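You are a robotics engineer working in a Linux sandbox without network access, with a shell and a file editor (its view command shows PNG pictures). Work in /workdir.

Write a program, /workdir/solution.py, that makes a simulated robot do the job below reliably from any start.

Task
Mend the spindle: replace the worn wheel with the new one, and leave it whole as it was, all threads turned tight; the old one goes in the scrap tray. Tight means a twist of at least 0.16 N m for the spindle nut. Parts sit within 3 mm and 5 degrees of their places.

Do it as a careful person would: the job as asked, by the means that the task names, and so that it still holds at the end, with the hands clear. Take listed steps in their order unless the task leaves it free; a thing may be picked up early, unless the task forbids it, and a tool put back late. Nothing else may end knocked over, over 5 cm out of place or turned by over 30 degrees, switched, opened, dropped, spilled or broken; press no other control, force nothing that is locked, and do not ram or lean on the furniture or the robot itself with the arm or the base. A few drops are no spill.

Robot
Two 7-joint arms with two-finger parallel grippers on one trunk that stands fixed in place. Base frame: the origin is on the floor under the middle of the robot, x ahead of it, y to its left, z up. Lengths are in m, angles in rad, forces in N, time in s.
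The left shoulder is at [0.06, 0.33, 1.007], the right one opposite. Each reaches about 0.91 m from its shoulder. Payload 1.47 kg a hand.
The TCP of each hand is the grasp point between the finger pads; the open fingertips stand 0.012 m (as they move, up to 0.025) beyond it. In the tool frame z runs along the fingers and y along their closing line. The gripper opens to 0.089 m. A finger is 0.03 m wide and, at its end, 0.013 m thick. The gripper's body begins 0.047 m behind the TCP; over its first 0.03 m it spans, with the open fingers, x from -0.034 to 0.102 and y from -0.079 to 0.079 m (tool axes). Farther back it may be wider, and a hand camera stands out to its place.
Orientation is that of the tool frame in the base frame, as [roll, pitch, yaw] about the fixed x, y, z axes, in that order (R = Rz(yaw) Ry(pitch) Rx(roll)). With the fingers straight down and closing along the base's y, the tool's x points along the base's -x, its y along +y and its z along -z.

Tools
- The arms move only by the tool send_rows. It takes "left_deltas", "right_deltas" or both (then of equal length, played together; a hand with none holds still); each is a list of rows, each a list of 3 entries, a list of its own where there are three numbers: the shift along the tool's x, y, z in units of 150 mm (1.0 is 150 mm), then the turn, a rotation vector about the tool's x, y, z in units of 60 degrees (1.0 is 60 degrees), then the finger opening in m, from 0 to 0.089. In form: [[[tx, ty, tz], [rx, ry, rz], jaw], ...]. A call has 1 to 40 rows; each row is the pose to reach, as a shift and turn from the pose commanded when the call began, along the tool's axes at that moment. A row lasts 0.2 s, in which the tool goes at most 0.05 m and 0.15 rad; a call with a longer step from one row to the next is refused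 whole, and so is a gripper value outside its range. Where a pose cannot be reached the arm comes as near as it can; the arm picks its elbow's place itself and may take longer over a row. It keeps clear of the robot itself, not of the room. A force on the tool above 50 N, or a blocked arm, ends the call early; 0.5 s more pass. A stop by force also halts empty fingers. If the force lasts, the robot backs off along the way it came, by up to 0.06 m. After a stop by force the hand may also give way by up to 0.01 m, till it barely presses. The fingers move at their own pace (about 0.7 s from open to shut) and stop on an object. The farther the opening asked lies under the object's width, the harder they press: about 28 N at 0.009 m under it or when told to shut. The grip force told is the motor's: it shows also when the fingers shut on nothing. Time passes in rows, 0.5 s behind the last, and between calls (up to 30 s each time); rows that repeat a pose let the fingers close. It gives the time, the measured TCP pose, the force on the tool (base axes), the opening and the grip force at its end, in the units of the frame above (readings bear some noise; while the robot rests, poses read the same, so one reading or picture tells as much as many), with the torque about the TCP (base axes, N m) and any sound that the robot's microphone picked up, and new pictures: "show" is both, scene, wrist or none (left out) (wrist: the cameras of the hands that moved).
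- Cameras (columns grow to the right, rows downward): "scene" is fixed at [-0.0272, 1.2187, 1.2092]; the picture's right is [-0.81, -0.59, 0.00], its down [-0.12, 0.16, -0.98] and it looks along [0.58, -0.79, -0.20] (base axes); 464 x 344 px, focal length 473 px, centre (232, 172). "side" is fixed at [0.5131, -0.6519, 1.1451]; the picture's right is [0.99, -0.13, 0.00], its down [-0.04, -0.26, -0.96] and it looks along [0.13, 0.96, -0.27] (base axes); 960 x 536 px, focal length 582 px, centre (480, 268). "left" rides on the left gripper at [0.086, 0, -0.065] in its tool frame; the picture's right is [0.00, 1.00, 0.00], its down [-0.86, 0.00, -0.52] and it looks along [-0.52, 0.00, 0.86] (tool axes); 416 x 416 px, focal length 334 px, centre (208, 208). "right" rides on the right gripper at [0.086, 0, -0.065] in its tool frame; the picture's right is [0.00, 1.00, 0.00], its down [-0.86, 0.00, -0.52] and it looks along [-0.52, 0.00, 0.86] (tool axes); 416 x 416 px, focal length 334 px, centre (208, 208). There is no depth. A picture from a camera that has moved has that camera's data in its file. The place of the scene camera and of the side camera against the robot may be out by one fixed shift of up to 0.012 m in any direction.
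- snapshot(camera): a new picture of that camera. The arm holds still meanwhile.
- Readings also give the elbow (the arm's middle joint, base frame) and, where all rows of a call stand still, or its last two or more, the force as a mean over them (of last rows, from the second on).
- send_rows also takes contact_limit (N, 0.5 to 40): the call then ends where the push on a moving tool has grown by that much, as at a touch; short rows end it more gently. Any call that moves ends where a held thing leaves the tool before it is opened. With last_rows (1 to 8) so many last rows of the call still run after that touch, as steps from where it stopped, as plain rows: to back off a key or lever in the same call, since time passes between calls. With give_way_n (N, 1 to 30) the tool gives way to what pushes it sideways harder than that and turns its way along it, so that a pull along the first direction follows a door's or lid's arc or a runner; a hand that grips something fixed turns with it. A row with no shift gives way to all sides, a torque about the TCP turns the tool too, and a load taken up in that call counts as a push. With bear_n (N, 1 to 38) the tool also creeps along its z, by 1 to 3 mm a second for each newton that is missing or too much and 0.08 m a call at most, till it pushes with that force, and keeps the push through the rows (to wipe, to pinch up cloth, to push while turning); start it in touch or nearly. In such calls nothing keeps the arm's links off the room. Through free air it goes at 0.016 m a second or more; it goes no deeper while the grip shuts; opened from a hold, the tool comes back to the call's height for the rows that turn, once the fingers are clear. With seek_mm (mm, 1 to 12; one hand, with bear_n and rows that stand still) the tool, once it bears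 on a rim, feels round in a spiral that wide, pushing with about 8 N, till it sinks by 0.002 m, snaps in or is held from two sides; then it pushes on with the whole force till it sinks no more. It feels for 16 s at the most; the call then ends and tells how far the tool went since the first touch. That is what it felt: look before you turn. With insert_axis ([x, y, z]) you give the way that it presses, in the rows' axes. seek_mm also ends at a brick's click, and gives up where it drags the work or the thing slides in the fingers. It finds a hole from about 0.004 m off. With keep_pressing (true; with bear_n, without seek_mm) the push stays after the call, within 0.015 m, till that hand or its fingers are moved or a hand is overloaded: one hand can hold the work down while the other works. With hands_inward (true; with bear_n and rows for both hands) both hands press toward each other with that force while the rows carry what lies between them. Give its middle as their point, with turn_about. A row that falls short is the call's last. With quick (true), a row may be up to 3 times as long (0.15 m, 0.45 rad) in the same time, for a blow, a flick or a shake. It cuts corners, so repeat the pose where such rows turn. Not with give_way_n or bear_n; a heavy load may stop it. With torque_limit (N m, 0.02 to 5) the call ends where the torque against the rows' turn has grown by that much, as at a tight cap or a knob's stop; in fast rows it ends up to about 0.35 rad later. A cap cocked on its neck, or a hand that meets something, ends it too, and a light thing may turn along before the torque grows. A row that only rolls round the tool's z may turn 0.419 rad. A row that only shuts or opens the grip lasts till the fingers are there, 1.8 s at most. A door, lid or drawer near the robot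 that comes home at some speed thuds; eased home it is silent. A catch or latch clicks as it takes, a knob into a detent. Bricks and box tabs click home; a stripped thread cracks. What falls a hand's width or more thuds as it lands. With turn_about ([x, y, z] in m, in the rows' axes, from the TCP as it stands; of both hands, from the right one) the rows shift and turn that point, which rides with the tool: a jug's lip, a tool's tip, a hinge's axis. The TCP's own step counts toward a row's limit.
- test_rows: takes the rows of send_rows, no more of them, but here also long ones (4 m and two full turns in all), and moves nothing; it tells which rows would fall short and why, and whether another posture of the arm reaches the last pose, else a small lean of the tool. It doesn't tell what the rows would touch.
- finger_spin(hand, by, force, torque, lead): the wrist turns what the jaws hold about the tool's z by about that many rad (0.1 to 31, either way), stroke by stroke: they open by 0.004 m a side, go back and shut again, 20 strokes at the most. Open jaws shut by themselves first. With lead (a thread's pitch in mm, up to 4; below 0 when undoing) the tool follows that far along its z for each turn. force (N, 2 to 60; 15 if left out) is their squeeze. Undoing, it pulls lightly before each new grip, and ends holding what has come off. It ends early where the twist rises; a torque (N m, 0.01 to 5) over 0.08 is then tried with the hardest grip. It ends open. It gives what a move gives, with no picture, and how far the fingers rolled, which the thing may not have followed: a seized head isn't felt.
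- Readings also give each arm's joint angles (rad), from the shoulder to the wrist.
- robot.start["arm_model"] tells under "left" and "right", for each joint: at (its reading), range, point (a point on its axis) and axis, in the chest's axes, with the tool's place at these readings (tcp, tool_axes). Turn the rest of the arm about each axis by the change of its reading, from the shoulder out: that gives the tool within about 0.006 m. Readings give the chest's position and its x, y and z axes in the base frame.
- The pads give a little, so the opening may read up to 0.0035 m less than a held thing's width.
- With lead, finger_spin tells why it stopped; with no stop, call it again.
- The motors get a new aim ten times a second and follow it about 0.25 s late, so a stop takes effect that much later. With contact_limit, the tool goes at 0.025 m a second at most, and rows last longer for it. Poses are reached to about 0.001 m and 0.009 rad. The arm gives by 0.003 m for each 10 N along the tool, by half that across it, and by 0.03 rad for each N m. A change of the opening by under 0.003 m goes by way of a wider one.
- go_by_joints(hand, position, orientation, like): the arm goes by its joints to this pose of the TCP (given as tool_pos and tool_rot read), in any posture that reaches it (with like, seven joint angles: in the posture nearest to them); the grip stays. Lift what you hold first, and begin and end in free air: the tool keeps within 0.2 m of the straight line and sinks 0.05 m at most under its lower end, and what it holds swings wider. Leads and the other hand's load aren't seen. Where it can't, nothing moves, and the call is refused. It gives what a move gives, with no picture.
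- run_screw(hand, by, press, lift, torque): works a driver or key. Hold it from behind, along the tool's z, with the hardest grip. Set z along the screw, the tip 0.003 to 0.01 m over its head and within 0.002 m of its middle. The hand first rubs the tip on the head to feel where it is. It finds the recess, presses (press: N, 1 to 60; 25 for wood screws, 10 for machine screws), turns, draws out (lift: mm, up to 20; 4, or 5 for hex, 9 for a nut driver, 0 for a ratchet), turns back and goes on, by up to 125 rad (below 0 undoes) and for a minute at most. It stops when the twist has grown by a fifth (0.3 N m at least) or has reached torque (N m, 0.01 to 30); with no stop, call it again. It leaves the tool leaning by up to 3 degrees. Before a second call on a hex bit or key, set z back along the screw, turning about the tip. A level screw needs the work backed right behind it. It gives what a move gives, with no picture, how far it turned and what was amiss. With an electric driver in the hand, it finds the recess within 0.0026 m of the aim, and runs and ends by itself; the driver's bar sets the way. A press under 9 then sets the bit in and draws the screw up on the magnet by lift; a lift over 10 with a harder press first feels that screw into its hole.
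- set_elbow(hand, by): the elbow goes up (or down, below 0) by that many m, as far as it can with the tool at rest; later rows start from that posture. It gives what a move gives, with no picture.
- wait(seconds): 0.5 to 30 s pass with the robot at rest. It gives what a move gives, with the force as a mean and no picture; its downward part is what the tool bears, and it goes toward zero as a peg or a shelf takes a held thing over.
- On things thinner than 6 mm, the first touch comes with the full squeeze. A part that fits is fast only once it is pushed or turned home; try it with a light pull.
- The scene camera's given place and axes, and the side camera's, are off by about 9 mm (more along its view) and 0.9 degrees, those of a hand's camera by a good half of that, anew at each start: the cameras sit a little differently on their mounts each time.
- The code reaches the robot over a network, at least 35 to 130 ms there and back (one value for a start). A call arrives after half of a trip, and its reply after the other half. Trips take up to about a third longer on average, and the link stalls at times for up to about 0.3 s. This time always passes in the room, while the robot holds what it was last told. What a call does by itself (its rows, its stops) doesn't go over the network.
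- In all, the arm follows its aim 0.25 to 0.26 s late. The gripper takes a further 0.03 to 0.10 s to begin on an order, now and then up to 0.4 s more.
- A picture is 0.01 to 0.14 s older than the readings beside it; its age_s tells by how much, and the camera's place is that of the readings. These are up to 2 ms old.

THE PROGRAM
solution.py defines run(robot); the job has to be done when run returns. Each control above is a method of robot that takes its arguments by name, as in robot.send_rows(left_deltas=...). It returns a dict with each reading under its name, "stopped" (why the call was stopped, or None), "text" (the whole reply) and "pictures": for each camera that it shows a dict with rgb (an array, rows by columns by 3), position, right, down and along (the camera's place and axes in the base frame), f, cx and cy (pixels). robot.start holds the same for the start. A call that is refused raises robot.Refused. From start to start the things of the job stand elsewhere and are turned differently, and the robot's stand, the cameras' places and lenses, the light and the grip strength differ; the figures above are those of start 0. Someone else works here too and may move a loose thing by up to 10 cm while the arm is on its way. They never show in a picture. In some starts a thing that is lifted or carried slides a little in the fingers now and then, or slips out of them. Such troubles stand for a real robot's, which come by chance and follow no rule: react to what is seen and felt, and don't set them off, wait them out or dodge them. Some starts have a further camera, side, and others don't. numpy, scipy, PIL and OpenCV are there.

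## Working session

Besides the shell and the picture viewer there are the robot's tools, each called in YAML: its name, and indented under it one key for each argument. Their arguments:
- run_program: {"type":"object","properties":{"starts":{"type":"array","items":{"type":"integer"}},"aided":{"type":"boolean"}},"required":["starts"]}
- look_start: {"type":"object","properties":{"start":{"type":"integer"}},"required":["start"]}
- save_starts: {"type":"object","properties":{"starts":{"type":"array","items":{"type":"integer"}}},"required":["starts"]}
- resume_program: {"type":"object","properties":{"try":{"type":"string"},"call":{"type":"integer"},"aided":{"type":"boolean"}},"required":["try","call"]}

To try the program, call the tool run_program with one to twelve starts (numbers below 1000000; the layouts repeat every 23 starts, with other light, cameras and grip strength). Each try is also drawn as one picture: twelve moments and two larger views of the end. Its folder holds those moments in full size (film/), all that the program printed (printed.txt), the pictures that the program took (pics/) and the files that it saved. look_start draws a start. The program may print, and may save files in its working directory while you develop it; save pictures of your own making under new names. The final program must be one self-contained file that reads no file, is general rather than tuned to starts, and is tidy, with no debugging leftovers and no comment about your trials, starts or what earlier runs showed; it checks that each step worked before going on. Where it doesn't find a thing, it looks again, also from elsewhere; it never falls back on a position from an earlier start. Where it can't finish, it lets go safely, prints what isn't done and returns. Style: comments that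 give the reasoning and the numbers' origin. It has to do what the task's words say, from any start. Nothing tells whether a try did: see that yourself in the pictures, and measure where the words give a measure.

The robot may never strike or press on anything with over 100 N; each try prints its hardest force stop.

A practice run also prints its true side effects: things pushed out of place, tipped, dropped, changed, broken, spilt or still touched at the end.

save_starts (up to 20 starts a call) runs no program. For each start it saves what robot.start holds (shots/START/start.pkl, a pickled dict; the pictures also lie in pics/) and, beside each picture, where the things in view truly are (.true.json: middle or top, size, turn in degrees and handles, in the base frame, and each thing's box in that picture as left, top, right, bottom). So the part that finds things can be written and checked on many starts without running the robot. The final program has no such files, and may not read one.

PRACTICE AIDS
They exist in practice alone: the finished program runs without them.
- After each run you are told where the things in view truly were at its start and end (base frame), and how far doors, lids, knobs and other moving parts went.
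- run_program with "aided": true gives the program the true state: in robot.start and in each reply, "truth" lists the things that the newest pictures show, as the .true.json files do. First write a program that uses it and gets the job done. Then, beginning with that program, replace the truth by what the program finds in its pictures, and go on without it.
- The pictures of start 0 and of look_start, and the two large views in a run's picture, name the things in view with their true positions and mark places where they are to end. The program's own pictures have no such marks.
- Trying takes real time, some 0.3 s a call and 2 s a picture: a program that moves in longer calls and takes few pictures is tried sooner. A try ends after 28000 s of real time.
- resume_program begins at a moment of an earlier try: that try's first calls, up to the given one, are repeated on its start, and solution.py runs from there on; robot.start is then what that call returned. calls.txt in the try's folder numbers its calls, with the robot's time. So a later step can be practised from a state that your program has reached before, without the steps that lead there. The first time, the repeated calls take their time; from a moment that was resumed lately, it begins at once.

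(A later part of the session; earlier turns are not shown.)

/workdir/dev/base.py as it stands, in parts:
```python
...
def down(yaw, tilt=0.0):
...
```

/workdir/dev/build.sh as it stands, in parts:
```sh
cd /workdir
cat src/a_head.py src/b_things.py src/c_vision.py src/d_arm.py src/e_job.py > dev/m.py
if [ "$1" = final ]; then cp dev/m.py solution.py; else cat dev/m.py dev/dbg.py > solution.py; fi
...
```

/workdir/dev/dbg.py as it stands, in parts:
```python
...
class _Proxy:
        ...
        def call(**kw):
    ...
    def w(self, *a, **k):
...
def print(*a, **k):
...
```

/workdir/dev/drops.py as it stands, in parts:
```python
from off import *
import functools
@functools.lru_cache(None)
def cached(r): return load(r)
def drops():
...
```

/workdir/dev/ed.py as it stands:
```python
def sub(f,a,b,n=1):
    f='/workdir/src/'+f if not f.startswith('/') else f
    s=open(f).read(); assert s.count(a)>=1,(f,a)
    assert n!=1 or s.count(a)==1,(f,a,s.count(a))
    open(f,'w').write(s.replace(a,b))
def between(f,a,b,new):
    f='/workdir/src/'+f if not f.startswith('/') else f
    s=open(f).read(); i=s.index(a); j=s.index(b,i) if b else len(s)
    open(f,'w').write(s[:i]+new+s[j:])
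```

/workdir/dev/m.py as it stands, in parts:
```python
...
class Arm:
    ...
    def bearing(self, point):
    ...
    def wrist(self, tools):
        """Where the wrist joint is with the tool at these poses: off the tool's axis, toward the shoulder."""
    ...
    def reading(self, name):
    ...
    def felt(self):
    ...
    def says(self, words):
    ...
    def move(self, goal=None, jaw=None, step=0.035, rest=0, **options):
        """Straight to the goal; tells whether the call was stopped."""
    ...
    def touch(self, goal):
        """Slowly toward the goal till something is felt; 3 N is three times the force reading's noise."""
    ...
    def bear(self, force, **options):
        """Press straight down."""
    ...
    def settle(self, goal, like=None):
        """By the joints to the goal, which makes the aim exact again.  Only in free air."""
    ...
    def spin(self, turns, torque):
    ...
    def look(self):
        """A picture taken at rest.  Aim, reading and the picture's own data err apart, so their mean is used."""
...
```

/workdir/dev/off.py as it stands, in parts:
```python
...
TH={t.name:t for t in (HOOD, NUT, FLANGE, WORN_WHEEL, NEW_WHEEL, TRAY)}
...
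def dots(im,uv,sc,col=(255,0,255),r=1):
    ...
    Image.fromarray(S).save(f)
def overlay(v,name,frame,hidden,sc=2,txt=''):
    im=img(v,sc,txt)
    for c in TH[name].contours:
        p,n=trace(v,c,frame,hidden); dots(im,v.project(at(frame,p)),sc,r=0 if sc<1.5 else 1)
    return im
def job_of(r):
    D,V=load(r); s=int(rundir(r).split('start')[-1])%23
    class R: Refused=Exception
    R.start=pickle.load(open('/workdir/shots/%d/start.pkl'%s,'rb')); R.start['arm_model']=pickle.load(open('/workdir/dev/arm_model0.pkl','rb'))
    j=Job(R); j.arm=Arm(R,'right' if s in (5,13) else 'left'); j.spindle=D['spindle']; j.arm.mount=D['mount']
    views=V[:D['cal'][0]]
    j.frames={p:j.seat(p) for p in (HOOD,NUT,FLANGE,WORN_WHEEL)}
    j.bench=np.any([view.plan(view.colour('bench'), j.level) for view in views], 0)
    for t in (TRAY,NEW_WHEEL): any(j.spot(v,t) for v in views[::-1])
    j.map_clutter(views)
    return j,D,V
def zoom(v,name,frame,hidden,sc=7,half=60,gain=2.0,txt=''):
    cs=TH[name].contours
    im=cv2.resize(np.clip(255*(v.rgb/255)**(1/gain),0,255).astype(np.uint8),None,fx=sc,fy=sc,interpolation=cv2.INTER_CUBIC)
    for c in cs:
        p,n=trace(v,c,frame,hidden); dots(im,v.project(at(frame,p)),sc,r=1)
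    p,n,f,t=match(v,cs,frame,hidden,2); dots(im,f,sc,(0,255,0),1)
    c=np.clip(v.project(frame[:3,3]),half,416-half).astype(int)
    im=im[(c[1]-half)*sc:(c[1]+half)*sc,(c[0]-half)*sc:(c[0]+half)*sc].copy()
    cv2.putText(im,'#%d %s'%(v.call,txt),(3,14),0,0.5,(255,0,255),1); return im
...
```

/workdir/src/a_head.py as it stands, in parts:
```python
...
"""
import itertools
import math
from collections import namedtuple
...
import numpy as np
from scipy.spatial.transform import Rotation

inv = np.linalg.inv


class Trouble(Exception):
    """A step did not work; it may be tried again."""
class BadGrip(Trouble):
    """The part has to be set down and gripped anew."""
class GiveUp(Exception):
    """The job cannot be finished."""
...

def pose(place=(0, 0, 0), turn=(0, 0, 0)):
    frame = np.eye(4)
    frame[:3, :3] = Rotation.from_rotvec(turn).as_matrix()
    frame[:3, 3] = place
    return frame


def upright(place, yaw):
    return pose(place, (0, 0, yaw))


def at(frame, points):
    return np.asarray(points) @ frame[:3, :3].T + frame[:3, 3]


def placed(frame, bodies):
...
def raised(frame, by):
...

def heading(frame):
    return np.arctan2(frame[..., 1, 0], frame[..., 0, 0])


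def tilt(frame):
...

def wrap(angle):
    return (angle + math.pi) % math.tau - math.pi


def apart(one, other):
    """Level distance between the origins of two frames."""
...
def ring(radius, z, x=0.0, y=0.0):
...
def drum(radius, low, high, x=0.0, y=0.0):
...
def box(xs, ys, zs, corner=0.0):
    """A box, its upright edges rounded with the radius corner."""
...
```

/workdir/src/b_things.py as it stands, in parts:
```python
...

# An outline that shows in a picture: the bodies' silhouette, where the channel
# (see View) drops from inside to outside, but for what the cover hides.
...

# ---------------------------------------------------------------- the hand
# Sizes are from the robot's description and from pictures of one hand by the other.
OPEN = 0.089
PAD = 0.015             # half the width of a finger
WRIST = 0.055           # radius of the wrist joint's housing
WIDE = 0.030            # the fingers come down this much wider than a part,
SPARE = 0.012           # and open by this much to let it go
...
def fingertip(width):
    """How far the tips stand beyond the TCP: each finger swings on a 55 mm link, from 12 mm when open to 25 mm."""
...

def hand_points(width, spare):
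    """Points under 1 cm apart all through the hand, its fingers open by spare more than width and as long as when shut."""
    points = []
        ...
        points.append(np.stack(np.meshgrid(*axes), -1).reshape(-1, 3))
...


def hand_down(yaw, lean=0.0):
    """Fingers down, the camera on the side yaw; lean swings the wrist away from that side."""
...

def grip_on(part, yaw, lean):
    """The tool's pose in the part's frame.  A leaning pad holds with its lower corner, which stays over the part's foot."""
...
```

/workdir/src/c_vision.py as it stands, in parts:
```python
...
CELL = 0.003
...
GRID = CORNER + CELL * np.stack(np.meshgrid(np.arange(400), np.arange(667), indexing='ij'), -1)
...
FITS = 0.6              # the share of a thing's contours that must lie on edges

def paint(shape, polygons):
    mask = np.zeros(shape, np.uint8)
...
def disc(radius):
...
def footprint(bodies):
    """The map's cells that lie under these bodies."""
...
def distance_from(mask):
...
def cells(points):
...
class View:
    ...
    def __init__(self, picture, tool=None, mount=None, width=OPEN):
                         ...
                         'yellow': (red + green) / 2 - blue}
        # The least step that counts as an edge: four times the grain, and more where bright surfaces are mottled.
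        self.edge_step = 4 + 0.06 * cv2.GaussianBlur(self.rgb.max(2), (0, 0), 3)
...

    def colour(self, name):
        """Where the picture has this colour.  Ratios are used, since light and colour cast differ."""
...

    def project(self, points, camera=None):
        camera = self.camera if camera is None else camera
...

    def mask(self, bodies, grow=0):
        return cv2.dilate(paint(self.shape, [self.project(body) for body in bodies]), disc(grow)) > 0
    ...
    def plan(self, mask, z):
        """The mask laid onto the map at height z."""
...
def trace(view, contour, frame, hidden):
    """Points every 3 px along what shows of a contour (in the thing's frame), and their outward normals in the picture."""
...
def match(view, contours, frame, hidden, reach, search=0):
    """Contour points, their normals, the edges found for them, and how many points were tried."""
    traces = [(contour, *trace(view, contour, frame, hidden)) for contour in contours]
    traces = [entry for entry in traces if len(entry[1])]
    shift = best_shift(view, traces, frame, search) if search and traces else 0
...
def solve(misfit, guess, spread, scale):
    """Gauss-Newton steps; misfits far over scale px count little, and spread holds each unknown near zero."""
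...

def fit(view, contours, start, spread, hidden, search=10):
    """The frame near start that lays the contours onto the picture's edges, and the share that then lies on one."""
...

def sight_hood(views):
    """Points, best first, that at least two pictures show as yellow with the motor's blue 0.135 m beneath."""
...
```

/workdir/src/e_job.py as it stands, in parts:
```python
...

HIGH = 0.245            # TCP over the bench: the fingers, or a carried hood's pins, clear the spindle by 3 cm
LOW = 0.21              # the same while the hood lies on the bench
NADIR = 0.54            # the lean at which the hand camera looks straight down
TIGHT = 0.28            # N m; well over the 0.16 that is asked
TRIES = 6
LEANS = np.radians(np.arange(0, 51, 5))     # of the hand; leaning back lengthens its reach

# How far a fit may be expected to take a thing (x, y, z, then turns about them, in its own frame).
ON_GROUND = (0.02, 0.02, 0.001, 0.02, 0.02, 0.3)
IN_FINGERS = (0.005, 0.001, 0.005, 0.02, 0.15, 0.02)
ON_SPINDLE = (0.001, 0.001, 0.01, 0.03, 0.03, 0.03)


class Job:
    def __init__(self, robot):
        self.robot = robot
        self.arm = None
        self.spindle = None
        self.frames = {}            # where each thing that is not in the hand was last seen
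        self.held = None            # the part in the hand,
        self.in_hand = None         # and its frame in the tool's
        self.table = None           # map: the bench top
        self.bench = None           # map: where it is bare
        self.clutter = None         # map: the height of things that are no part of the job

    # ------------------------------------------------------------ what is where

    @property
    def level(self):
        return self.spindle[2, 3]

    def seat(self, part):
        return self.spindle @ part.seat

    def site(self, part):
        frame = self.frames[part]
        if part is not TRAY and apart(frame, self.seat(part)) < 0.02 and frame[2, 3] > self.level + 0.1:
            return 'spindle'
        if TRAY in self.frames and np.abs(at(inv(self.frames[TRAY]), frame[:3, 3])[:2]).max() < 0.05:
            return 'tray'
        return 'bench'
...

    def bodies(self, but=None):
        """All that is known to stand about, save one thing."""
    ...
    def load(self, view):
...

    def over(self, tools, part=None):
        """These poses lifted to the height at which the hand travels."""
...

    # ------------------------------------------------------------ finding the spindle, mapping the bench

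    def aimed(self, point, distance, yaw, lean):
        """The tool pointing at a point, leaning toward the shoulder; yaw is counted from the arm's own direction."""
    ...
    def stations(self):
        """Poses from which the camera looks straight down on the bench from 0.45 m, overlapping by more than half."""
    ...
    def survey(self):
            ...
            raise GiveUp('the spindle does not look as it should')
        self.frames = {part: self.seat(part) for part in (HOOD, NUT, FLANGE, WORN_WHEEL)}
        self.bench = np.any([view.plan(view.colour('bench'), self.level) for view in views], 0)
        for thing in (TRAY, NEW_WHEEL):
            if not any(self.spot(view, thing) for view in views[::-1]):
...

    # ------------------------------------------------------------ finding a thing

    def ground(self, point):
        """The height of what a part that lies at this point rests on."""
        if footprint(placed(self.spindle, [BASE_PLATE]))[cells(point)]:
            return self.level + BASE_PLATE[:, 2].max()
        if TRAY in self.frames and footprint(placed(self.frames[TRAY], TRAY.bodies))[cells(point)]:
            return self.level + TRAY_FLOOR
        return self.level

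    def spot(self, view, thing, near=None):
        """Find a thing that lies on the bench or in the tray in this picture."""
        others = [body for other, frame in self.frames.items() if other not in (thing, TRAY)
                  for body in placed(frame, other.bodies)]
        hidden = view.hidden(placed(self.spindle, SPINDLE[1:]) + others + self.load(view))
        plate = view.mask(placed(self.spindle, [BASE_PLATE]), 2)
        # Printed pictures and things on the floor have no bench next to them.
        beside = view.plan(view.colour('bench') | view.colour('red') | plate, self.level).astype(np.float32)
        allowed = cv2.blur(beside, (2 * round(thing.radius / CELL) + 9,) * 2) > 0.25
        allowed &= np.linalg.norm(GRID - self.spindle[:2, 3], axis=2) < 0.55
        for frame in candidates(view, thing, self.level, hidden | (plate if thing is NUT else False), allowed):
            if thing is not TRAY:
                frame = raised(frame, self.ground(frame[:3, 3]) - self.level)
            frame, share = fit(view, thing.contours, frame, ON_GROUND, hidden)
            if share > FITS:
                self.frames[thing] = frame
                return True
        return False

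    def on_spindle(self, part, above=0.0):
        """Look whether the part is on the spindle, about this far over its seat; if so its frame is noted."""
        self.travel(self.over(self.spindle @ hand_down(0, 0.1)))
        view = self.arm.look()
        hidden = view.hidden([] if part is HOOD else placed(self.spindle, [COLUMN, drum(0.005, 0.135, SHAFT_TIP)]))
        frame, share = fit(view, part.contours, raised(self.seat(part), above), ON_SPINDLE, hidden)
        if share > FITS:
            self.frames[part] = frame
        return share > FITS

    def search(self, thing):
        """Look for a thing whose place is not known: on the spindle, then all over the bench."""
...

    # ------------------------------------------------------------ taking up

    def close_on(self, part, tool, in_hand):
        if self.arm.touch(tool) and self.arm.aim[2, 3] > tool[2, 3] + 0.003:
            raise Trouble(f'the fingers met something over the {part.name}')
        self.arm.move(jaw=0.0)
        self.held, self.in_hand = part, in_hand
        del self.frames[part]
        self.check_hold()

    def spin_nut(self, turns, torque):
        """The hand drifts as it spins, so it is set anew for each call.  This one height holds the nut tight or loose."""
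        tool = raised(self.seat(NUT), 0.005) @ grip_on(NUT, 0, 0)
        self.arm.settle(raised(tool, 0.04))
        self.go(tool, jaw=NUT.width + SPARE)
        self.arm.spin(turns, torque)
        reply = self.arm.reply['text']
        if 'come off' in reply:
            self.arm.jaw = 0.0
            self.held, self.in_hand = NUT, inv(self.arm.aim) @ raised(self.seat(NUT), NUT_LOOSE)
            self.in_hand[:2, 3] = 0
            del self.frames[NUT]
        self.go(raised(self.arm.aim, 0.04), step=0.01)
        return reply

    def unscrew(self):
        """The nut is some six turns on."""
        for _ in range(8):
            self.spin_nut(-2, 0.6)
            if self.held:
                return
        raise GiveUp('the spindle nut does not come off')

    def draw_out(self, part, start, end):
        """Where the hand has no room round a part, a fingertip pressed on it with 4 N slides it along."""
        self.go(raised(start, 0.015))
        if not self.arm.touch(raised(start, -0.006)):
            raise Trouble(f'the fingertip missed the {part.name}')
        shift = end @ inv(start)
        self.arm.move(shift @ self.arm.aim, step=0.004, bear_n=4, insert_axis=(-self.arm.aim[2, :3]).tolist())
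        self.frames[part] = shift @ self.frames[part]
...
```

View /workdir/v/a.png

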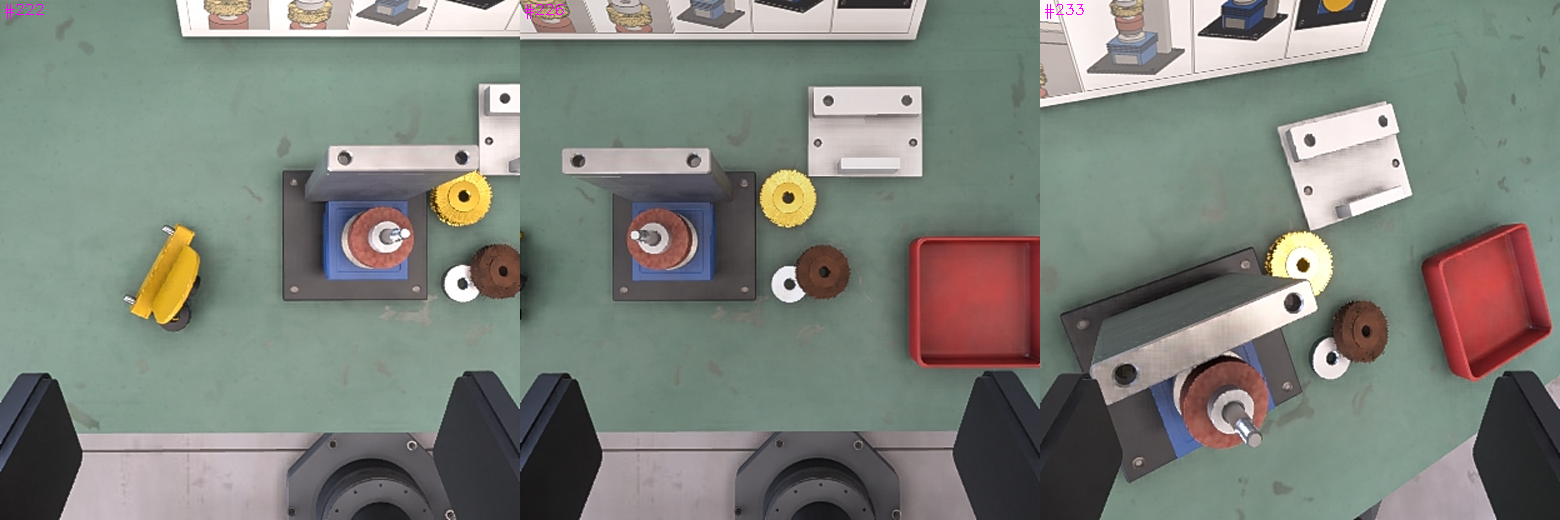

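```bash
cd /workdir && cp -r src src_v1 && cd dev && python3 - <<'E'
from ed import *
sub('a_head.py',"from scipy.spatial.transform import Rotation\n\ninv = np.linalg.inv\n","from scipy.spatial import ConvexHull\nfrom scipy.spatial.transform import Rotation\n\ninv = np.linalg.inv\nRANDOM = np.random.default_rng(0)\n")
between('a_head.py',"def pose(","def upright",'''def pose(place=(0, 0, 0), turn=(0, 0, 0)):
    """A frame from a place and a rotation vector, or a stack of frames from stacks of them."""
    axes = Rotation.from_rotvec(turn).as_matrix()
    frame = np.zeros(np.broadcast_shapes(np.shape(place), np.shape(turn))[:-1] + (4, 4))
    frame[..., :3, :3], frame[..., :3, 3], frame[..., 3, 3] = axes, place, 1
    return frame


''')
sub('a_head.py',"    return np.asarray(points) @ frame[:3, :3].T + frame[:3, 3]\n","    return np.asarray(points) @ frame[:3, :3].T + frame[:3, 3]\n")
sub('a_head.py','''def heading(frame):
    return np.arctan2(frame[..., 1, 0], frame[..., 0, 0])
''','''def turned(frame, turn, about):
    """The frame turned by a rotation vector about a point."""
    return pose(about, turn) @ pose(-about) @ frame


def heading(frame):
    return np.arctan2(frame[..., 1, 0], frame[..., 0, 0])
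''')
sub('a_head.py','''def wrap(angle):''','''def angle_between(one, other):
    return np.arccos(np.clip(((one[..., :3, :3] * other[..., :3, :3]).sum((-2, -1)) - 1) / 2, -1, 1))


def wrap(angle):''')
open('/workdir/src/a_head.py','a').write('''def skin(bodies, count=300):
    """Points spread evenly over the outside of these bodies, their normals, and which body each lies on."""
    hulls = [ConvexHull(body) for body in bodies]
    corners = np.vstack([hull.points[hull.simplices] for hull in hulls])
    normals = np.vstack([hull.equations[:, :3] for hull in hulls])
    owners = np.concatenate([np.full(hull.nsimplex, k) for k, hull in enumerate(hulls)])
    area = np.cumsum(np.linalg.norm(np.cross(corners[:, 1] - corners[:, 0], corners[:, 2] - corners[:, 0]), axis=1))
    pick = np.searchsorted(area, (np.arange(count) + 0.5) * area[-1] / count)
    points = np.einsum('nk,nkj->nj', RANDOM.dirichlet((1, 1, 1), count), corners[pick])
    beyond = np.c_[points + 0.001 * normals[pick], np.ones(count)]
    outside = np.all([(beyond @ hull.equations.T).max(1) > 0 for hull in hulls], 0)
    return points[outside], normals[pick][outside], owners[pick][outside]


''')
between('b_things.py',"# An outline that shows","# ---------------------------------------------------------------- the hand",'''# An outline that shows in a picture: the bodies' silhouette, where the channel (see View)
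# drops from inside to outside, but for what the cover hides.  It shows while the cosine
# between the thing's z and the way to the camera lies in the range seen.
Contour = namedtuple('Contour', 'bodies channel cover seen', defaults=[(), (-1.0, 1.0)])
ABOVE, BELOW = (0.25, 1.0), (-1.0, -0.25)

# The spindle's frame lies on the shaft's axis at bench level, x toward the column.
SHAFT_TIP = 0.155
BASE_PLATE = box((-0.060, 0.075), (-0.075, 0.075), (0.0, 0.008), 0.002)
MOTOR = box((-0.037, 0.037), (-0.037, 0.037), (0.008, 0.070))
COLUMN = box((0.045, 0.061), (-0.050, 0.050), (0.008, 0.151), 0.002)
SANDING_DRUM = drum(0.025, 0.070, 0.103)
SPACER = drum(0.012, 0.103, 0.115)
SHAFT = drum(0.005, 0.115, SHAFT_TIP)
SPINDLE = [BASE_PLATE, MOTOR, COLUMN, SANDING_DRUM, SPACER, SHAFT]
SPINDLE_COLOURS = ['black', 'grey', 'grey', 'brown', 'grey', 'grey']


class Thing:
    """A loose thing, made of (colour, body) pieces.  Its origin is the middle of the foot of its round piece."""

    def __init__(self, name, pieces, contours, seat=None, pitches=(0.0,), yaws=(0.0,)):
        self.name, self.contours = name, contours
        self.colours, self.bodies = zip(*pieces)
        self.seat = seat        # its place, in the spindle's frame
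        self.yaws = yaws        # the headings that look different
        self.skin = skin(self.bodies)
        self.corners = np.vstack(self.bodies)
        self.centre = (self.corners.min(0) + self.corners.max(0)) / 2
        self.radius = np.linalg.norm(self.corners - self.centre, axis=1).max()
        self.rests = [self.lying(pitch) for pitch in pitches]       # how it may be set down, the proper way first
        self.height = at(self.rests[0], self.corners)[:, 2].max()

    def lying(self, pitch):
        """Its frame when it is pitched and lies with its centre over the origin."""
        frame = pose(turn=(0, pitch, 0)) @ pose(-self.centre)
        return raised(frame, -at(frame, self.corners)[:, 2].min())


def faces(radius, bore, low, high):
    """The rims of a part's two like faces and of its bore, whose dark begins under a 1.5 mm chamfer."""
    return [contour for z, inward, seen in ((high, -1, ABOVE), (low, 1, BELOW))
            for contour in (Contour([ring(radius, z + 0.0003 * inward)], 'rgb', seen=seen),
                            Contour([ring(bore, z + 0.0015 * inward)], 'dark', seen=seen))]


def wheel(name, colour, channel):
    # The bristles thin out in their last millimetre and are 1 mm lower than the hub on either side.
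    contours = [Contour([drum(0.028, 0.002, 0.014)], channel)] + faces(0.016, 0.0053, 0.0, 0.016)
    return Thing(name, [(colour, drum(0.029, 0.0, 0.016))], contours, pose((0, 0, 0.115)))


WORN_WHEEL = wheel('worn wheel', 'brown', 'rgb')
NEW_WHEEL = wheel('new wheel', 'yellow', 'yellow')
FLANGE = Thing('clamp flange', [('grey', drum(0.019, 0.0, 0.010))], faces(0.019, 0.0053, 0.0, 0.010), pose((0, 0, 0.131)))

# The nut is a black knob on a brass boss.  Set down 10 degrees short of upright, or of its side, it drops the rest.
KNOB, BOSS = drum(0.016, 0.006, 0.0197), drum(0.0097, 0.0, 0.006)
NUT = Thing('spindle nut', [('black', KNOB), ('yellow', BOSS)],
            [Contour([KNOB], 'rgb', seen=(0.0, 1.0)), Contour([KNOB], 'rgb', [BOSS], (-1.0, 0.0)),
             Contour([BOSS], 'yellow', [KNOB], (-0.1, 0.6)), Contour([BOSS], 'yellow', seen=(-1.0, -0.1)),
             Contour([ring(0.0058, 0.0205)], 'dark', seen=(0.5, 1.0)), Contour([ring(0.004, 0.001)], 'dark', seen=(-1.0, -0.5))],
            pose((0, 0, 0.142)), np.radians([0, 10, -90, -100, 180]))
PITCH = 0.00125
NUT_LOOSE = 0.007       # the nut drops onto its thread this far over its seat

# The hood lies on its pins and its front edge, and drops back onto them from up to 35 degrees.
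# Tumbled, it stands on its back and its hose port, or on the port alone.
HOOD_PORT = drum(0.014, 0.0, 0.0243)
HOOD_PLATE = np.vstack([drum(0.036, -0.0047, -0.0003, -0.036), box((0.0, 0.014), (-0.036, 0.036), (-0.0047, -0.0003))])
HOOD_BLOCK = box((0.009, 0.025), (-0.050, 0.050), (-0.0205, -0.0003), 0.002)
HOOD_PINS = [drum(0.003, -0.0295, -0.0205, 0.017, y) for y in (-0.039, 0.039)]
HOOD = Thing('dust hood', [('yellow', HOOD_PLATE), ('yellow', HOOD_BLOCK), ('black', HOOD_PORT)] + [('grey', pin) for pin in HOOD_PINS],
             [Contour([HOOD_PLATE, HOOD_BLOCK], 'yellow', [HOOD_PORT]), Contour([HOOD_PORT], 'dark', seen=(0.0, 1.0))],
             pose((0.036, 0, 0.1715)), np.radians([-16, 0, 15, 114, 180]), np.arange(24) * math.tau / 24)

TRAY_FLOOR = 0.004
TRAY_HULL = box((-0.065, 0.065), (-0.065, 0.065), (0.0, 0.030), 0.010)
TRAY_WALLS = [at(upright((0, 0, 0), k * math.pi / 2), box((0.060, 0.065), (-0.065, 0.065), (0.0, 0.030)))
              for k in range(4)]
TRAY = Thing('scrap tray', [('red', TRAY_HULL)], [Contour([TRAY_HULL], 'red')], yaws=np.arange(8) * math.pi / 16)


''')
# ---- vision
between('c_vision.py',"    def colour(self, name):","    def project(",'''    def classify(self):
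        """Where the picture has each colour.  Ratios are used, since light and colour cast differ."""
        red, green, blue = np.moveaxis(cv2.GaussianBlur(self.rgb, (0, 0), 0.8) + 4, 2, 0)
        bright = np.maximum(np.maximum(red, green), blue)
        bench = (green * green > 1.13 * red * blue) & (green > red) & (green > 0.95 * blue)
        yellow = np.minimum(red, green) - blue > 0.25 * bright
        level = np.median(bright[bench]) if bench.any() else bright.mean()
        return {'bench': bench & (bright > 0.45 * level),
                'yellow': yellow,
                'red': (green < 0.55 * red) & ~yellow,
                'blue': (blue > 1.25 * green) & (blue > 1.5 * red),
                'brown': (green > 0.5 * red) & (green < 0.85 * red) & (bright < 1.2 * level),
                'black': (bright < 0.7 * level) & ~bench & ~yellow,
                'grey': (np.minimum(green, blue) > 0.6 * bright) & ~bench & ~yellow}

''')
sub('c_vision.py',"        # The least step that counts","        self.colour = self.classify()\n        # The least step that counts")
import re
for f in ('c_vision.py','e_job.py'):
    s=open('/workdir/src/'+f).read(); s=re.sub(r"\.colour\(([^()]*)\)",r".colour[\1]",s); open('/workdir/src/'+f,'w').write(s)
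sub('c_vision.py',"    traces = [(contour, *trace(view, contour, frame, hidden)) for contour in contours]\n",
"""    way = at(inv(frame), view.camera[:3, 3])
    traces = [(contour, *trace(view, contour, frame, hidden)) for contour in contours
              if contour.seen[0] < way[2] / np.linalg.norm(way) <= contour.seen[1]]
""")
sub('c_vision.py',"def paint(",'''# A picture made ready for finding one thing.  For each piece of the thing, evidence is 1 where
# a pixel speaks for it, -1 where against it, and 0 where it tells nothing.
Sight = namedtuple('Sight', 'view hidden evidence')


def paint(''')
sub('c_vision.py','''    def mask(self, bodies, grow=0):''','''    def cast(self, pixels, z):
        """The points at height z that show at these pixels."""
        rays = np.concatenate([(pixels - self.centre) / self.focal, np.ones(pixels.shape[:-1] + (1,))], -1) @ self.camera[:3, :3].T
        return self.camera[:3, 3] + rays * ((z - self.camera[2, 3]) / np.minimum(rays[..., 2], -0.01))[..., None]

    def mask(self, bodies, grow=0):''')
between('c_vision.py',"def fit(","def sight_hood",'''def fit(sights, thing, start, spread, search=10, axes=np.eye(4)):
    """The frame near start that lays a thing's contours onto the pictures' edges, and the share that then lies on one."""
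    pivot = pose(start[:3, 3]) @ pose(-axes[:3, 3]) @ axes
    local = inv(pivot) @ start
    change = np.zeros(6)

    def frame(x):
        return pivot @ pose(x[:3], x[3:]) @ local

    for reach in (5, 3, 2, 2):
        matches = [match(view, thing.contours, frame(change), hidden, reach, search) for view, hidden, _ in sights]
        if sum(len(entry[0]) for entry in matches) < 12:
            return start, 0.0

        def misfit(x):
            moved = frame(x)
            return np.concatenate([((sight.view.project(at(moved, points)) - found) * normals).sum(1)
                                   for sight, (points, normals, found, _) in zip(sights, matches)])

        change, search = solve(misfit, change, spread, reach / 3), 0
    # A contour may be off by a pixel, and by the 0.3 mm that the models leave out of the parts' shapes.
    allowed = 1 + 0.0003 * sights[0].view.focal / np.linalg.norm((start - sights[0].view.camera)[:3, 3])
    return frame(change), np.sum(np.abs(misfit(change)) < allowed) / sum(entry[3] for entry in matches)


def votes(sights, thing, frames):
    """For each of these frames the thing's area that the pictures show in its colours, and that in others."""
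    points, normals, owners = thing.skin
    ayes = noes = 0
    for view, _, evidence in sights:
        seen = (inv(view.camera) @ frames).astype(np.float32)
        x, y, z = np.moveaxis(seen[:, :3, :3] @ points.T.astype(np.float32) + seen[:, :3, 3:], 1, 0)
        way = -np.einsum('nij,ni->nj', seen[:, :3, :3], seen[:, :3, 3])
        area = np.maximum(0, way / np.linalg.norm(way, axis=1, keepdims=True) @ normals.T)
        column, row = (np.clip(middle + 0.5 + view.focal * along / np.maximum(z, 0.005), 0, size - 1).astype(int)
                       for middle, along, size in zip(view.centre, (x, y), view.shape[::-1]))
        vote = evidence[owners, row, column]
        ayes, noes = ayes + (area * (vote > 0)).sum(1), noes + (area * (vote < 0)).sum(1)
    # On average a body shows a quarter of its surface.
    return np.array([ayes, noes]) * 4 / len(points) / len(sights)


def looks_right(sights, thing, frame):
    """Much of the thing shows in its colours; bores, shadows and glints make up for a fifth at most."""
    ayes, noes = votes(sights, thing, frame[None])[:, 0]
    return ayes > 0.2 and noes < 0.25 * ayes


def candidates(view, thing, mask, ground, allowed):
    """Frames, best first, at which a patch of the mask has the thing's size and shape on a surface at height ground."""
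    patches = view.plan(mask, ground + 0.75 * thing.height).astype(np.float32)
    half = round(thing.radius / CELL) + 6
    scores = []
    for yaw in thing.yaws:
        bodies = placed(upright((0, 0, 0), yaw) @ thing.rests[0], thing.bodies)
        inside = paint((2 * half + 1,) * 2, [body[:, 1::-1] / CELL + half for body in bodies])
        around = cv2.dilate(inside, disc(5)) - cv2.dilate(inside, disc(1))
        scores.append(cv2.filter2D(patches, -1, inside / inside.sum() - around / around.sum()))
    score = np.max(scores, 0) * allowed
    for _ in range(3):
        cell = np.unravel_index(score.argmax(), score.shape)
        if score[cell] < 0.35:
            return
        yaw = thing.yaws[np.argmax([layer[cell] for layer in scores])]
        yield upright((*GRID[cell], ground), yaw) @ thing.rests[0]
        score[np.linalg.norm(GRID - GRID[cell], axis=2) < thing.radius] = 0


def tumbled_candidates(sights, thing, level):
    """Frames, best first, at which a thing that may lie any way up explains the most pixels of its colours."""
    def rate(frames):
        ayes, noes = votes(sights, thing, frames @ pose(-thing.centre))
        return ayes - noes

    def distinct(frames, count):
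        """The best ones that differ by more than a third of the thing's size or by 30 degrees."""
        frames = frames[np.argsort(-rate(frames))]
        kept = []
        while len(frames) and len(kept) < count:
            kept.append(frames[0])
            turn = angle_between(frames, frames[0]) if thing is HOOD else np.arccos(np.clip(frames[:, :3, 2] @ frames[0, :3, 2], -1, 1))
            frames = frames[(np.linalg.norm((frames - frames[0])[:, :3, 3], axis=1) > 0.7 * thing.radius) | (turn > 0.5)]
        return np.array(kept)

    # Random guesses under the pixels in question, most of them near the bench, some as high as the spindle.
    places = [np.zeros((0, 3))]
    for view, _, evidence in sights:
        pixels = np.argwhere(cv2.erode(np.uint8(evidence[:2].max(0) > 0), disc(1)))[:, ::-1]
        if len(pixels):
            heights = RANDOM.random(4000) * RANDOM.choice([thing.radius + 0.01] * 4 + [0.19], 4000)
            places.append(view.cast(RANDOM.choice(pixels, 4000), level + heights))
    places = np.vstack(places)
    if not len(places):
        return []
    best = distinct(pose(places, Rotation.from_quat(RANDOM.normal(size=(len(places), 4))).as_rotvec()), 30)
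    # Each of the best is then jogged at random by ever less, and kept where that helps.
    for scale in np.geomspace(0.4, 0.05, 14):
        jogs = RANDOM.normal(size=(2, 30, 3)) * scale * (np.arange(30) > 0)[:, None]
        tries = best[:, None] @ pose(0.5 * thing.radius * jogs[0], jogs[1])
        best = tries[np.arange(len(best)), rate(tries.reshape(-1, 4, 4)).reshape(len(best), -1).argmax(1)]
    return distinct(best, 6) @ pose(-thing.centre)


''')
E
grep -n "candidates\|fit(\|\.rest\b\|\.middle\|\.width\|\.tips\|\.radius" /workdir/src/e_job.py /workdir/src/b_things.py | cut -c1-160 | head -60
```

```text
/workdir/src/e_job.py:79:        if self.held and abs(self.arm.reading('width') - self.held.width + 0.001) > 0.004:
/workdir/src/e_job.py:135:        return next(self.usable(part, options, hand_points(part.width, SPARE), reserve), None)
/workdir/src/e_job.py:149:        for tool, frame in self.usable(part, options, hand_points(part.width, WIDE)):
/workdir/src/e_job.py:161:        room = distance_from(heights > place[2] + 0.003) - part.radius
/workdir/src/e_job.py:205:                for frame in candidates(view, HOOD, point[2] - 0.75 * HOOD.height, view.hidden(), near):
/workdir/src/e_job.py:209:                        frame, share = fit(view, HOOD.contours, frame, (0.03, 0.03, 0.03, 0.002, 0.002, 0.3), view.hidden(), search)
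/workdir/src/e_job.py:293:        allowed = cv2.blur(beside, (2 * round(thing.radius / CELL) + 9,) * 2) > 0.25
/workdir/src/e_job.py:295:        for frame in candidates(view, thing, self.level, hidden | (plate if thing is NUT else False), allowed):
/workdir/src/e_job.py:298:            frame, share = fit(view, thing.contours, frame, ON_GROUND, hidden)
/workdir/src/e_job.py:309:        frame, share = fit(view, part.contours, raised(self.seat(part), above), ON_SPINDLE, hidden)
/workdir/src/e_job.py:339:        self.go(tool, jaw=NUT.width + SPARE)
/workdir/src/e_job.py:374:            self.arm.jaw = part.width + WIDE if grip else OPEN
/workdir/src/e_job.py:401:        results = [fit(view, part.contours, view.tool @ self.in_hand @ pose(turn=(0, swing, 0)), IN_FINGERS, view.hidden(), 18)
/workdir/src/e_job.py:412:        room = distance_from(~free) - part.radius
/workdir/src/e_job.py:420:                yield upright((*GRID[cell], self.level), heading(self.spindle)) @ pose(-part.middle) @ part.rest
/workdir/src/e_job.py:437:        self.go(self.arm.aim, jaw=part.width + SPARE)
/workdir/src/b_things.py:33:        self.radius = np.linalg.norm(self.corners - self.centre, axis=1).max()
/workdir/src/b_things.py:133:    return upright((0, 0, part.tips), yaw) @ pose((corner, 0, 0)) @ hand_down(0, lean) @ pose((PAD, 0, -fingertip(part.width)))
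```

```bash
cd /workdir/dev && python3 - <<'E'
from ed import *
s=open('/workdir/src/b_things.py').read()
i=s.index("# ---------------------------------------------------------------- the hand")
things,hand=s[:i],s[i:]
hand=hand[:hand.index("def grip_on(")]+'''def grip_round(width, tips, lean):
    """The tool's pose on an upright round piece.  A leaning pad holds with its lower corner, which is kept at height tips."""
    corner = np.interp(lean, (0, math.pi / 4, math.pi / 2), (-PAD, -0.001, 0.009))
    return pose((corner, 0, tips)) @ hand_down(0, lean) @ pose((PAD, 0, -fingertip(width)))


'''
hand=hand.replace("def hand_points(","@functools.lru_cache(maxsize=None)\ndef hand_points(")
open('/workdir/src/b_things.py','w').write(hand+things)
sub('a_head.py',"import itertools\n","import functools\nimport itertools\n")
between('b_things.py',"class Thing:","def faces(",'''# A way to hold a part: the tool's pose in the part's frame, the width between
# the fingers, how much it is disliked, and whether the part can be fitted with it.
Grip = namedtuple('Grip', 'tool width cost firm', defaults=[True])
ROLLS = [np.eye(4), pose(turn=(0, 0, math.pi))]
SPINS = pose(turn=np.radians(np.arange(-176, 181, 4))[:, None] * (0, 0, 1))


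class Thing:
    """A loose thing, made of (colour, body) pieces.  Its origin is the middle of the foot of its round piece.

    Likes are the turns that leave it as it was.  Pitches lists the ways it can lie, the proper one
    first, each with the angles about its y (in degrees) at which it may be let go to lie so.
    """

    def __init__(self, name, pieces, contours, seat=None, grips=(), likes=np.eye(4)[None], pitches=((0,),), yaws=(0.0,)):
        self.name, self.contours, self.grips, self.likes = name, contours, grips, likes
        self.colours, self.bodies = zip(*pieces)
        self.seat = seat        # its place, in the spindle's frame
        self.yaws = yaws        # the headings that look different
        self.skin = skin(self.bodies)
        self.corners = np.vstack(self.bodies)
        self.centre = (self.corners.min(0) + self.corners.max(0)) / 2
        self.radius = np.linalg.norm(self.corners - self.centre, axis=1).max()
        self.rests = [[self.lying(pose(turn=(0, math.radians(pitch), 0))) for pitch in way] for way in pitches]
        self.rest = self.rests[0][0]
        self.height = at(self.rest, self.corners)[:, 2].max()

    def lying(self, frame):
        """This frame shifted so that the thing touches the ground, with its centre over the origin."""
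        frame = pose(-at(frame, self.centre)) @ frame
        return raised(frame, -at(frame, self.corners)[:, 2].min())


def over_end(height):
    return pose((0, 0, height), (math.pi, 0, 0))


def round_grips(width, tips, end=np.eye(4), cost=0.0):
    """Grips across a round piece from one end, with the wrist toward the part's -x and the camera on either side."""
    return [Grip(end @ grip_round(width, tips, lean) @ roll, width, cost + lean + 0.3 * k)
            for lean in np.radians(np.arange(0, 91, 5)) for k, roll in enumerate(ROLLS)]


''')
between('b_things.py',"def wheel(","# The nut is a black",'''def washer(name, colour, radius, height, contours, seat):
    """A flat part with like faces.  It is gripped down to 2 mm over its foot; by its upper half where it leans on something."""
    return Thing(name, [(colour, drum(radius, 0.0, height))], contours, pose((0, 0, seat)),
                 round_grips(2 * radius, 0.002) + round_grips(2 * radius, height / 2, cost=1.5),
                 np.vstack([SPINS, over_end(height) @ SPINS]), ((0, 30),))


def wheel(name, colour, channel):
    # The bristles thin out in their last millimetre and are 1 mm lower than the hub on either side.
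    contours = [Contour([drum(0.028, 0.002, 0.014)], channel)] + faces(0.016, 0.0053, 0.0, 0.016)
    return washer(name, colour, 0.029, 0.016, contours, 0.115)


WORN_WHEEL = wheel('worn wheel', 'brown', 'rgb')
NEW_WHEEL = wheel('new wheel', 'yellow', 'yellow')
FLANGE = washer('clamp flange', 'grey', 0.019, 0.010, faces(0.019, 0.0053, 0.0, 0.010), 0.131)

''')
sub('b_things.py',"            pose((0, 0, 0.142)), np.radians([0, 10, -90, -100, 180]))",
"""            pose((0, 0, 0.142)), round_grips(0.032, 0.005) + round_grips(0.032, 0.002, over_end(0.020)),
            SPINS, ((0, 10), (90, 100), (180,)))""")
sub('b_things.py',"HOOD = Thing(",'''# Pressed home, it swings in the fingers unless they shut on the port well across the line of its pins.
PORT_GRIPS = [Grip(upright((0, 0, 0), yaw) @ grip_round(0.028, 0.003, lean), 0.028, 4 * max(0.0, 1 - abs(yaw)) + lean)
              for yaw in np.radians(np.arange(-165, 181, 15)) for lean in np.radians(np.arange(0, 51, 5))]
# To be turned over it is held across its plate, where both the block and the front edge clear the hand.
PLATE_GRIPS = [Grip(pose((-0.033, 0, -0.0025)) @ hand_down(0, lean) @ roll, 0.072, 4.0, False)
               for lean in np.radians(np.arange(0, 181, 5)) for roll in ROLLS]
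HOOD = Thing(''')
sub('b_things.py',"             pose((0.036, 0, 0.1715)), np.radians([-16, 0, 15, 114, 180]), np.arange(24) * math.tau / 24)",
"""             pose((0.036, 0, 0.1715)), PORT_GRIPS + PLATE_GRIPS,
             pitches=((-16, 0, 15), (114,), (180,)), yaws=np.arange(24) * math.tau / 24)""")
sub('c_vision.py',"thing.rests[0]","thing.rest",0)

between('e_job.py',"HIGH = 0.245","    def bodies(",'''HIGH = 0.245            # TCP over the bench: the fingers, or a carried hood's pins, clear the spindle by 3 cm
LOW = 0.21              # the same while the hood lies on the bench
NADIR = 0.54            # the lean at which the hand camera looks straight down
MOST_LEAN = 1.14        # 65 degrees; beyond it the hand's body meets the bench
ROOMS = {0.012: 0.0, 0.009: 0.3, 0.006: 1.0}        # what less room around the hand costs
TIGHT = 0.28            # N m; well over the 0.16 that is asked
TRIES = 10

# How far a fit may be expected to take a thing: along x, y and z, then turns about them.
ON_GROUND = (0.02, 0.02, 0.001, 0.02, 0.02, 0.3)
ON_SPINDLE = (0.001, 0.001, 0.01, 0.03, 0.03, 0.03)
TUMBLED = (0.01, 0.01, 0.01, 0.2, 0.2, 0.2)
IN_FINGERS = (0.005, 0.001, 0.005, 0.02, 0.15, 0.03)    # in the tool's axes


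class Job:
    def __init__(self, robot):
        self.robot = robot
        self.arm = None
        self.spindle = None
        self.frames = {}            # where each thing that is not in the hand was last seen
        self.fitted = set()         # the parts that were put on the spindle, and did not just fall there
        self.threaded = True        # whether the nut may be on its thread
        self.held = None            # the part in the hand,
        self.grip = None            # how it was gripped,
        self.in_hand = None         # and its frame in the tool's
        self.lost_at = None         # where the part that is missing was last
        self.failures = []          # tool poses at which something went wrong
        self.table = None           # map: the bench top
        self.bench = None           # map: where it is bare
        self.clutter = None         # map: the height of things that are no part of the job

    # ------------------------------------------------------------ what is where

    @property
    def level(self):
        return self.spindle[2, 3]

    def seat(self, part):
        return self.spindle @ part.seat

    def centre(self, thing):
        return at(self.frames[thing], thing.centre)

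    def aloft(self, part):
        """Whether it is on the spindle in any way; nothing that lies on the bench has its middle 9 cm up."""
        return self.centre(part)[2] > self.level + 0.09

    def site(self, part):
        """Where a part is: fitted on the spindle, in the tray, on the bench clear of all others, or astray."""
        if part in self.fitted:
            return 'spindle'
        if self.aloft(part):
            return 'astray'
        if TRAY in self.frames and np.abs(at(inv(self.frames[TRAY]), self.centre(part))[:2]).max() < 0.05:
            return 'tray'
        others = [body for other, frame in self.frames.items() if other is not part and not self.aloft(other)
                  for body in placed(frame, other.bodies)]
        room = distance_from(footprint(others))[footprint(placed(self.frames[part], part.bodies))]
        return 'bench' if room.min(initial=1.0) > 0.008 else 'astray'

    def ground(self, point):
        """The height of what a part that lies at this point rests on."""
        if footprint(placed(self.spindle, [BASE_PLATE]))[cells(point)]:
            return self.level + BASE_PLATE[:, 2].max()
        if TRAY in self.frames and footprint(placed(self.frames[TRAY], TRAY.bodies))[cells(point)]:
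            return self.level + TRAY_FLOOR
        return self.level

    def lies_flat(self, part):
        foot = self.frames[part] @ inv(part.rest)
        return tilt(foot) < 0.1 and abs(foot[2, 3] - self.ground(foot[:3, 3])) < 0.004

    def in_tray(self):
        return upright(self.frames[TRAY][:3, 3] + (0, 0, TRAY_FLOOR), 0)

''')
between('e_job.py',"    def over(","    # ------------------------------------------------------------ finding the spindle",'''    def over(self, tools):
        """These poses lifted to the height at which the hand travels."""
        tools = tools.copy()
        low = HOOD in self.frames and not self.aloft(HOOD)
        tools[..., 2, 3] = np.maximum(tools[..., 2, 3], self.level + (LOW if low else HIGH))
        return tools

    def check_hold(self):
        if self.held and (self.arm.says('left the tool') or self.arm.reading('width') < 0.5 * self.grip.width):
            part, self.held, self.lost_at = self.held, None, self.arm.aim[:3, 3]
            raise Trouble(f'the {part.name} slipped out of the fingers')

    def go(self, goal, **options):
        stopped = self.arm.move(goal, **options)
        self.check_hold()
        if stopped:
            raise Trouble(f"a move was stopped: {self.arm.reply['stopped']}")

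    def travel(self, goal):
        """Straight up, across above everything, straight down."""
        arm = self.arm
        if np.linalg.norm(self.over(arm.aim) - arm.aim) > 0.001:
            self.go(self.over(arm.aim))
        top = self.over(goal)
        yaws = [wrap(heading(frame) - arm.bearing(frame[:3, 3])) for frame in (arm.aim, top)]
        if abs(yaws[0] - yaws[1]) > 2.6:
            # The short way round would run the last joint into its end.
            self.go(pose(arm.aim[:3, 3]) @ hand_down(arm.bearing(arm.aim[:3, 3]), 0.3))
        self.go(top)
        arm.settle(top)
        self.check_hold()
        if top[2, 3] > goal[2, 3]:
            self.go(goal)

    # ------------------------------------------------------------ choosing how to hold a part

    def obstacles(self, part):
        """Maps of the height of all but this part, grown by the room that the hand and the wrist need."""
        heights = self.heights(part)
        return {room: cv2.dilate(heights, disc(room / CELL)) for room in (*ROOMS, WRIST)}

    def usable(self, part, obstacles, tools, costs, hand, reserve=0.003):
        """The numbers of those tool poses that are in reach and keep the hand clear, the best first.

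        hand(k) gives the hand's points for pose k, or None to pass over that pose.
        """
        above = tools.copy()
        above[:, 2, 3] = self.level + (HIGH if part is HOOD else LOW)
        slack = np.minimum(self.arm.slack(tools), self.arm.slack(above))
        wrists = self.arm.wrist(tools)
        lean, slant = np.arccos(np.clip(-tools[:, 2, 2], -1, 1)), np.abs(tools[:, 2, 1])
        possible = (slack > reserve) & (lean < MOST_LEAN) & (slant < 0.5) & (wrists[:, 2] - WRIST > obstacles[WRIST][cells(wrists)])
        # A nearly straight arm moves slowly and coarsely, so 15 mm of slack are preferred.
        costs = costs + 0.4 * np.abs(wrap(heading(tools) - heading(self.spindle))) + lean + slant + 60 * np.maximum(0, 0.015 - slack)
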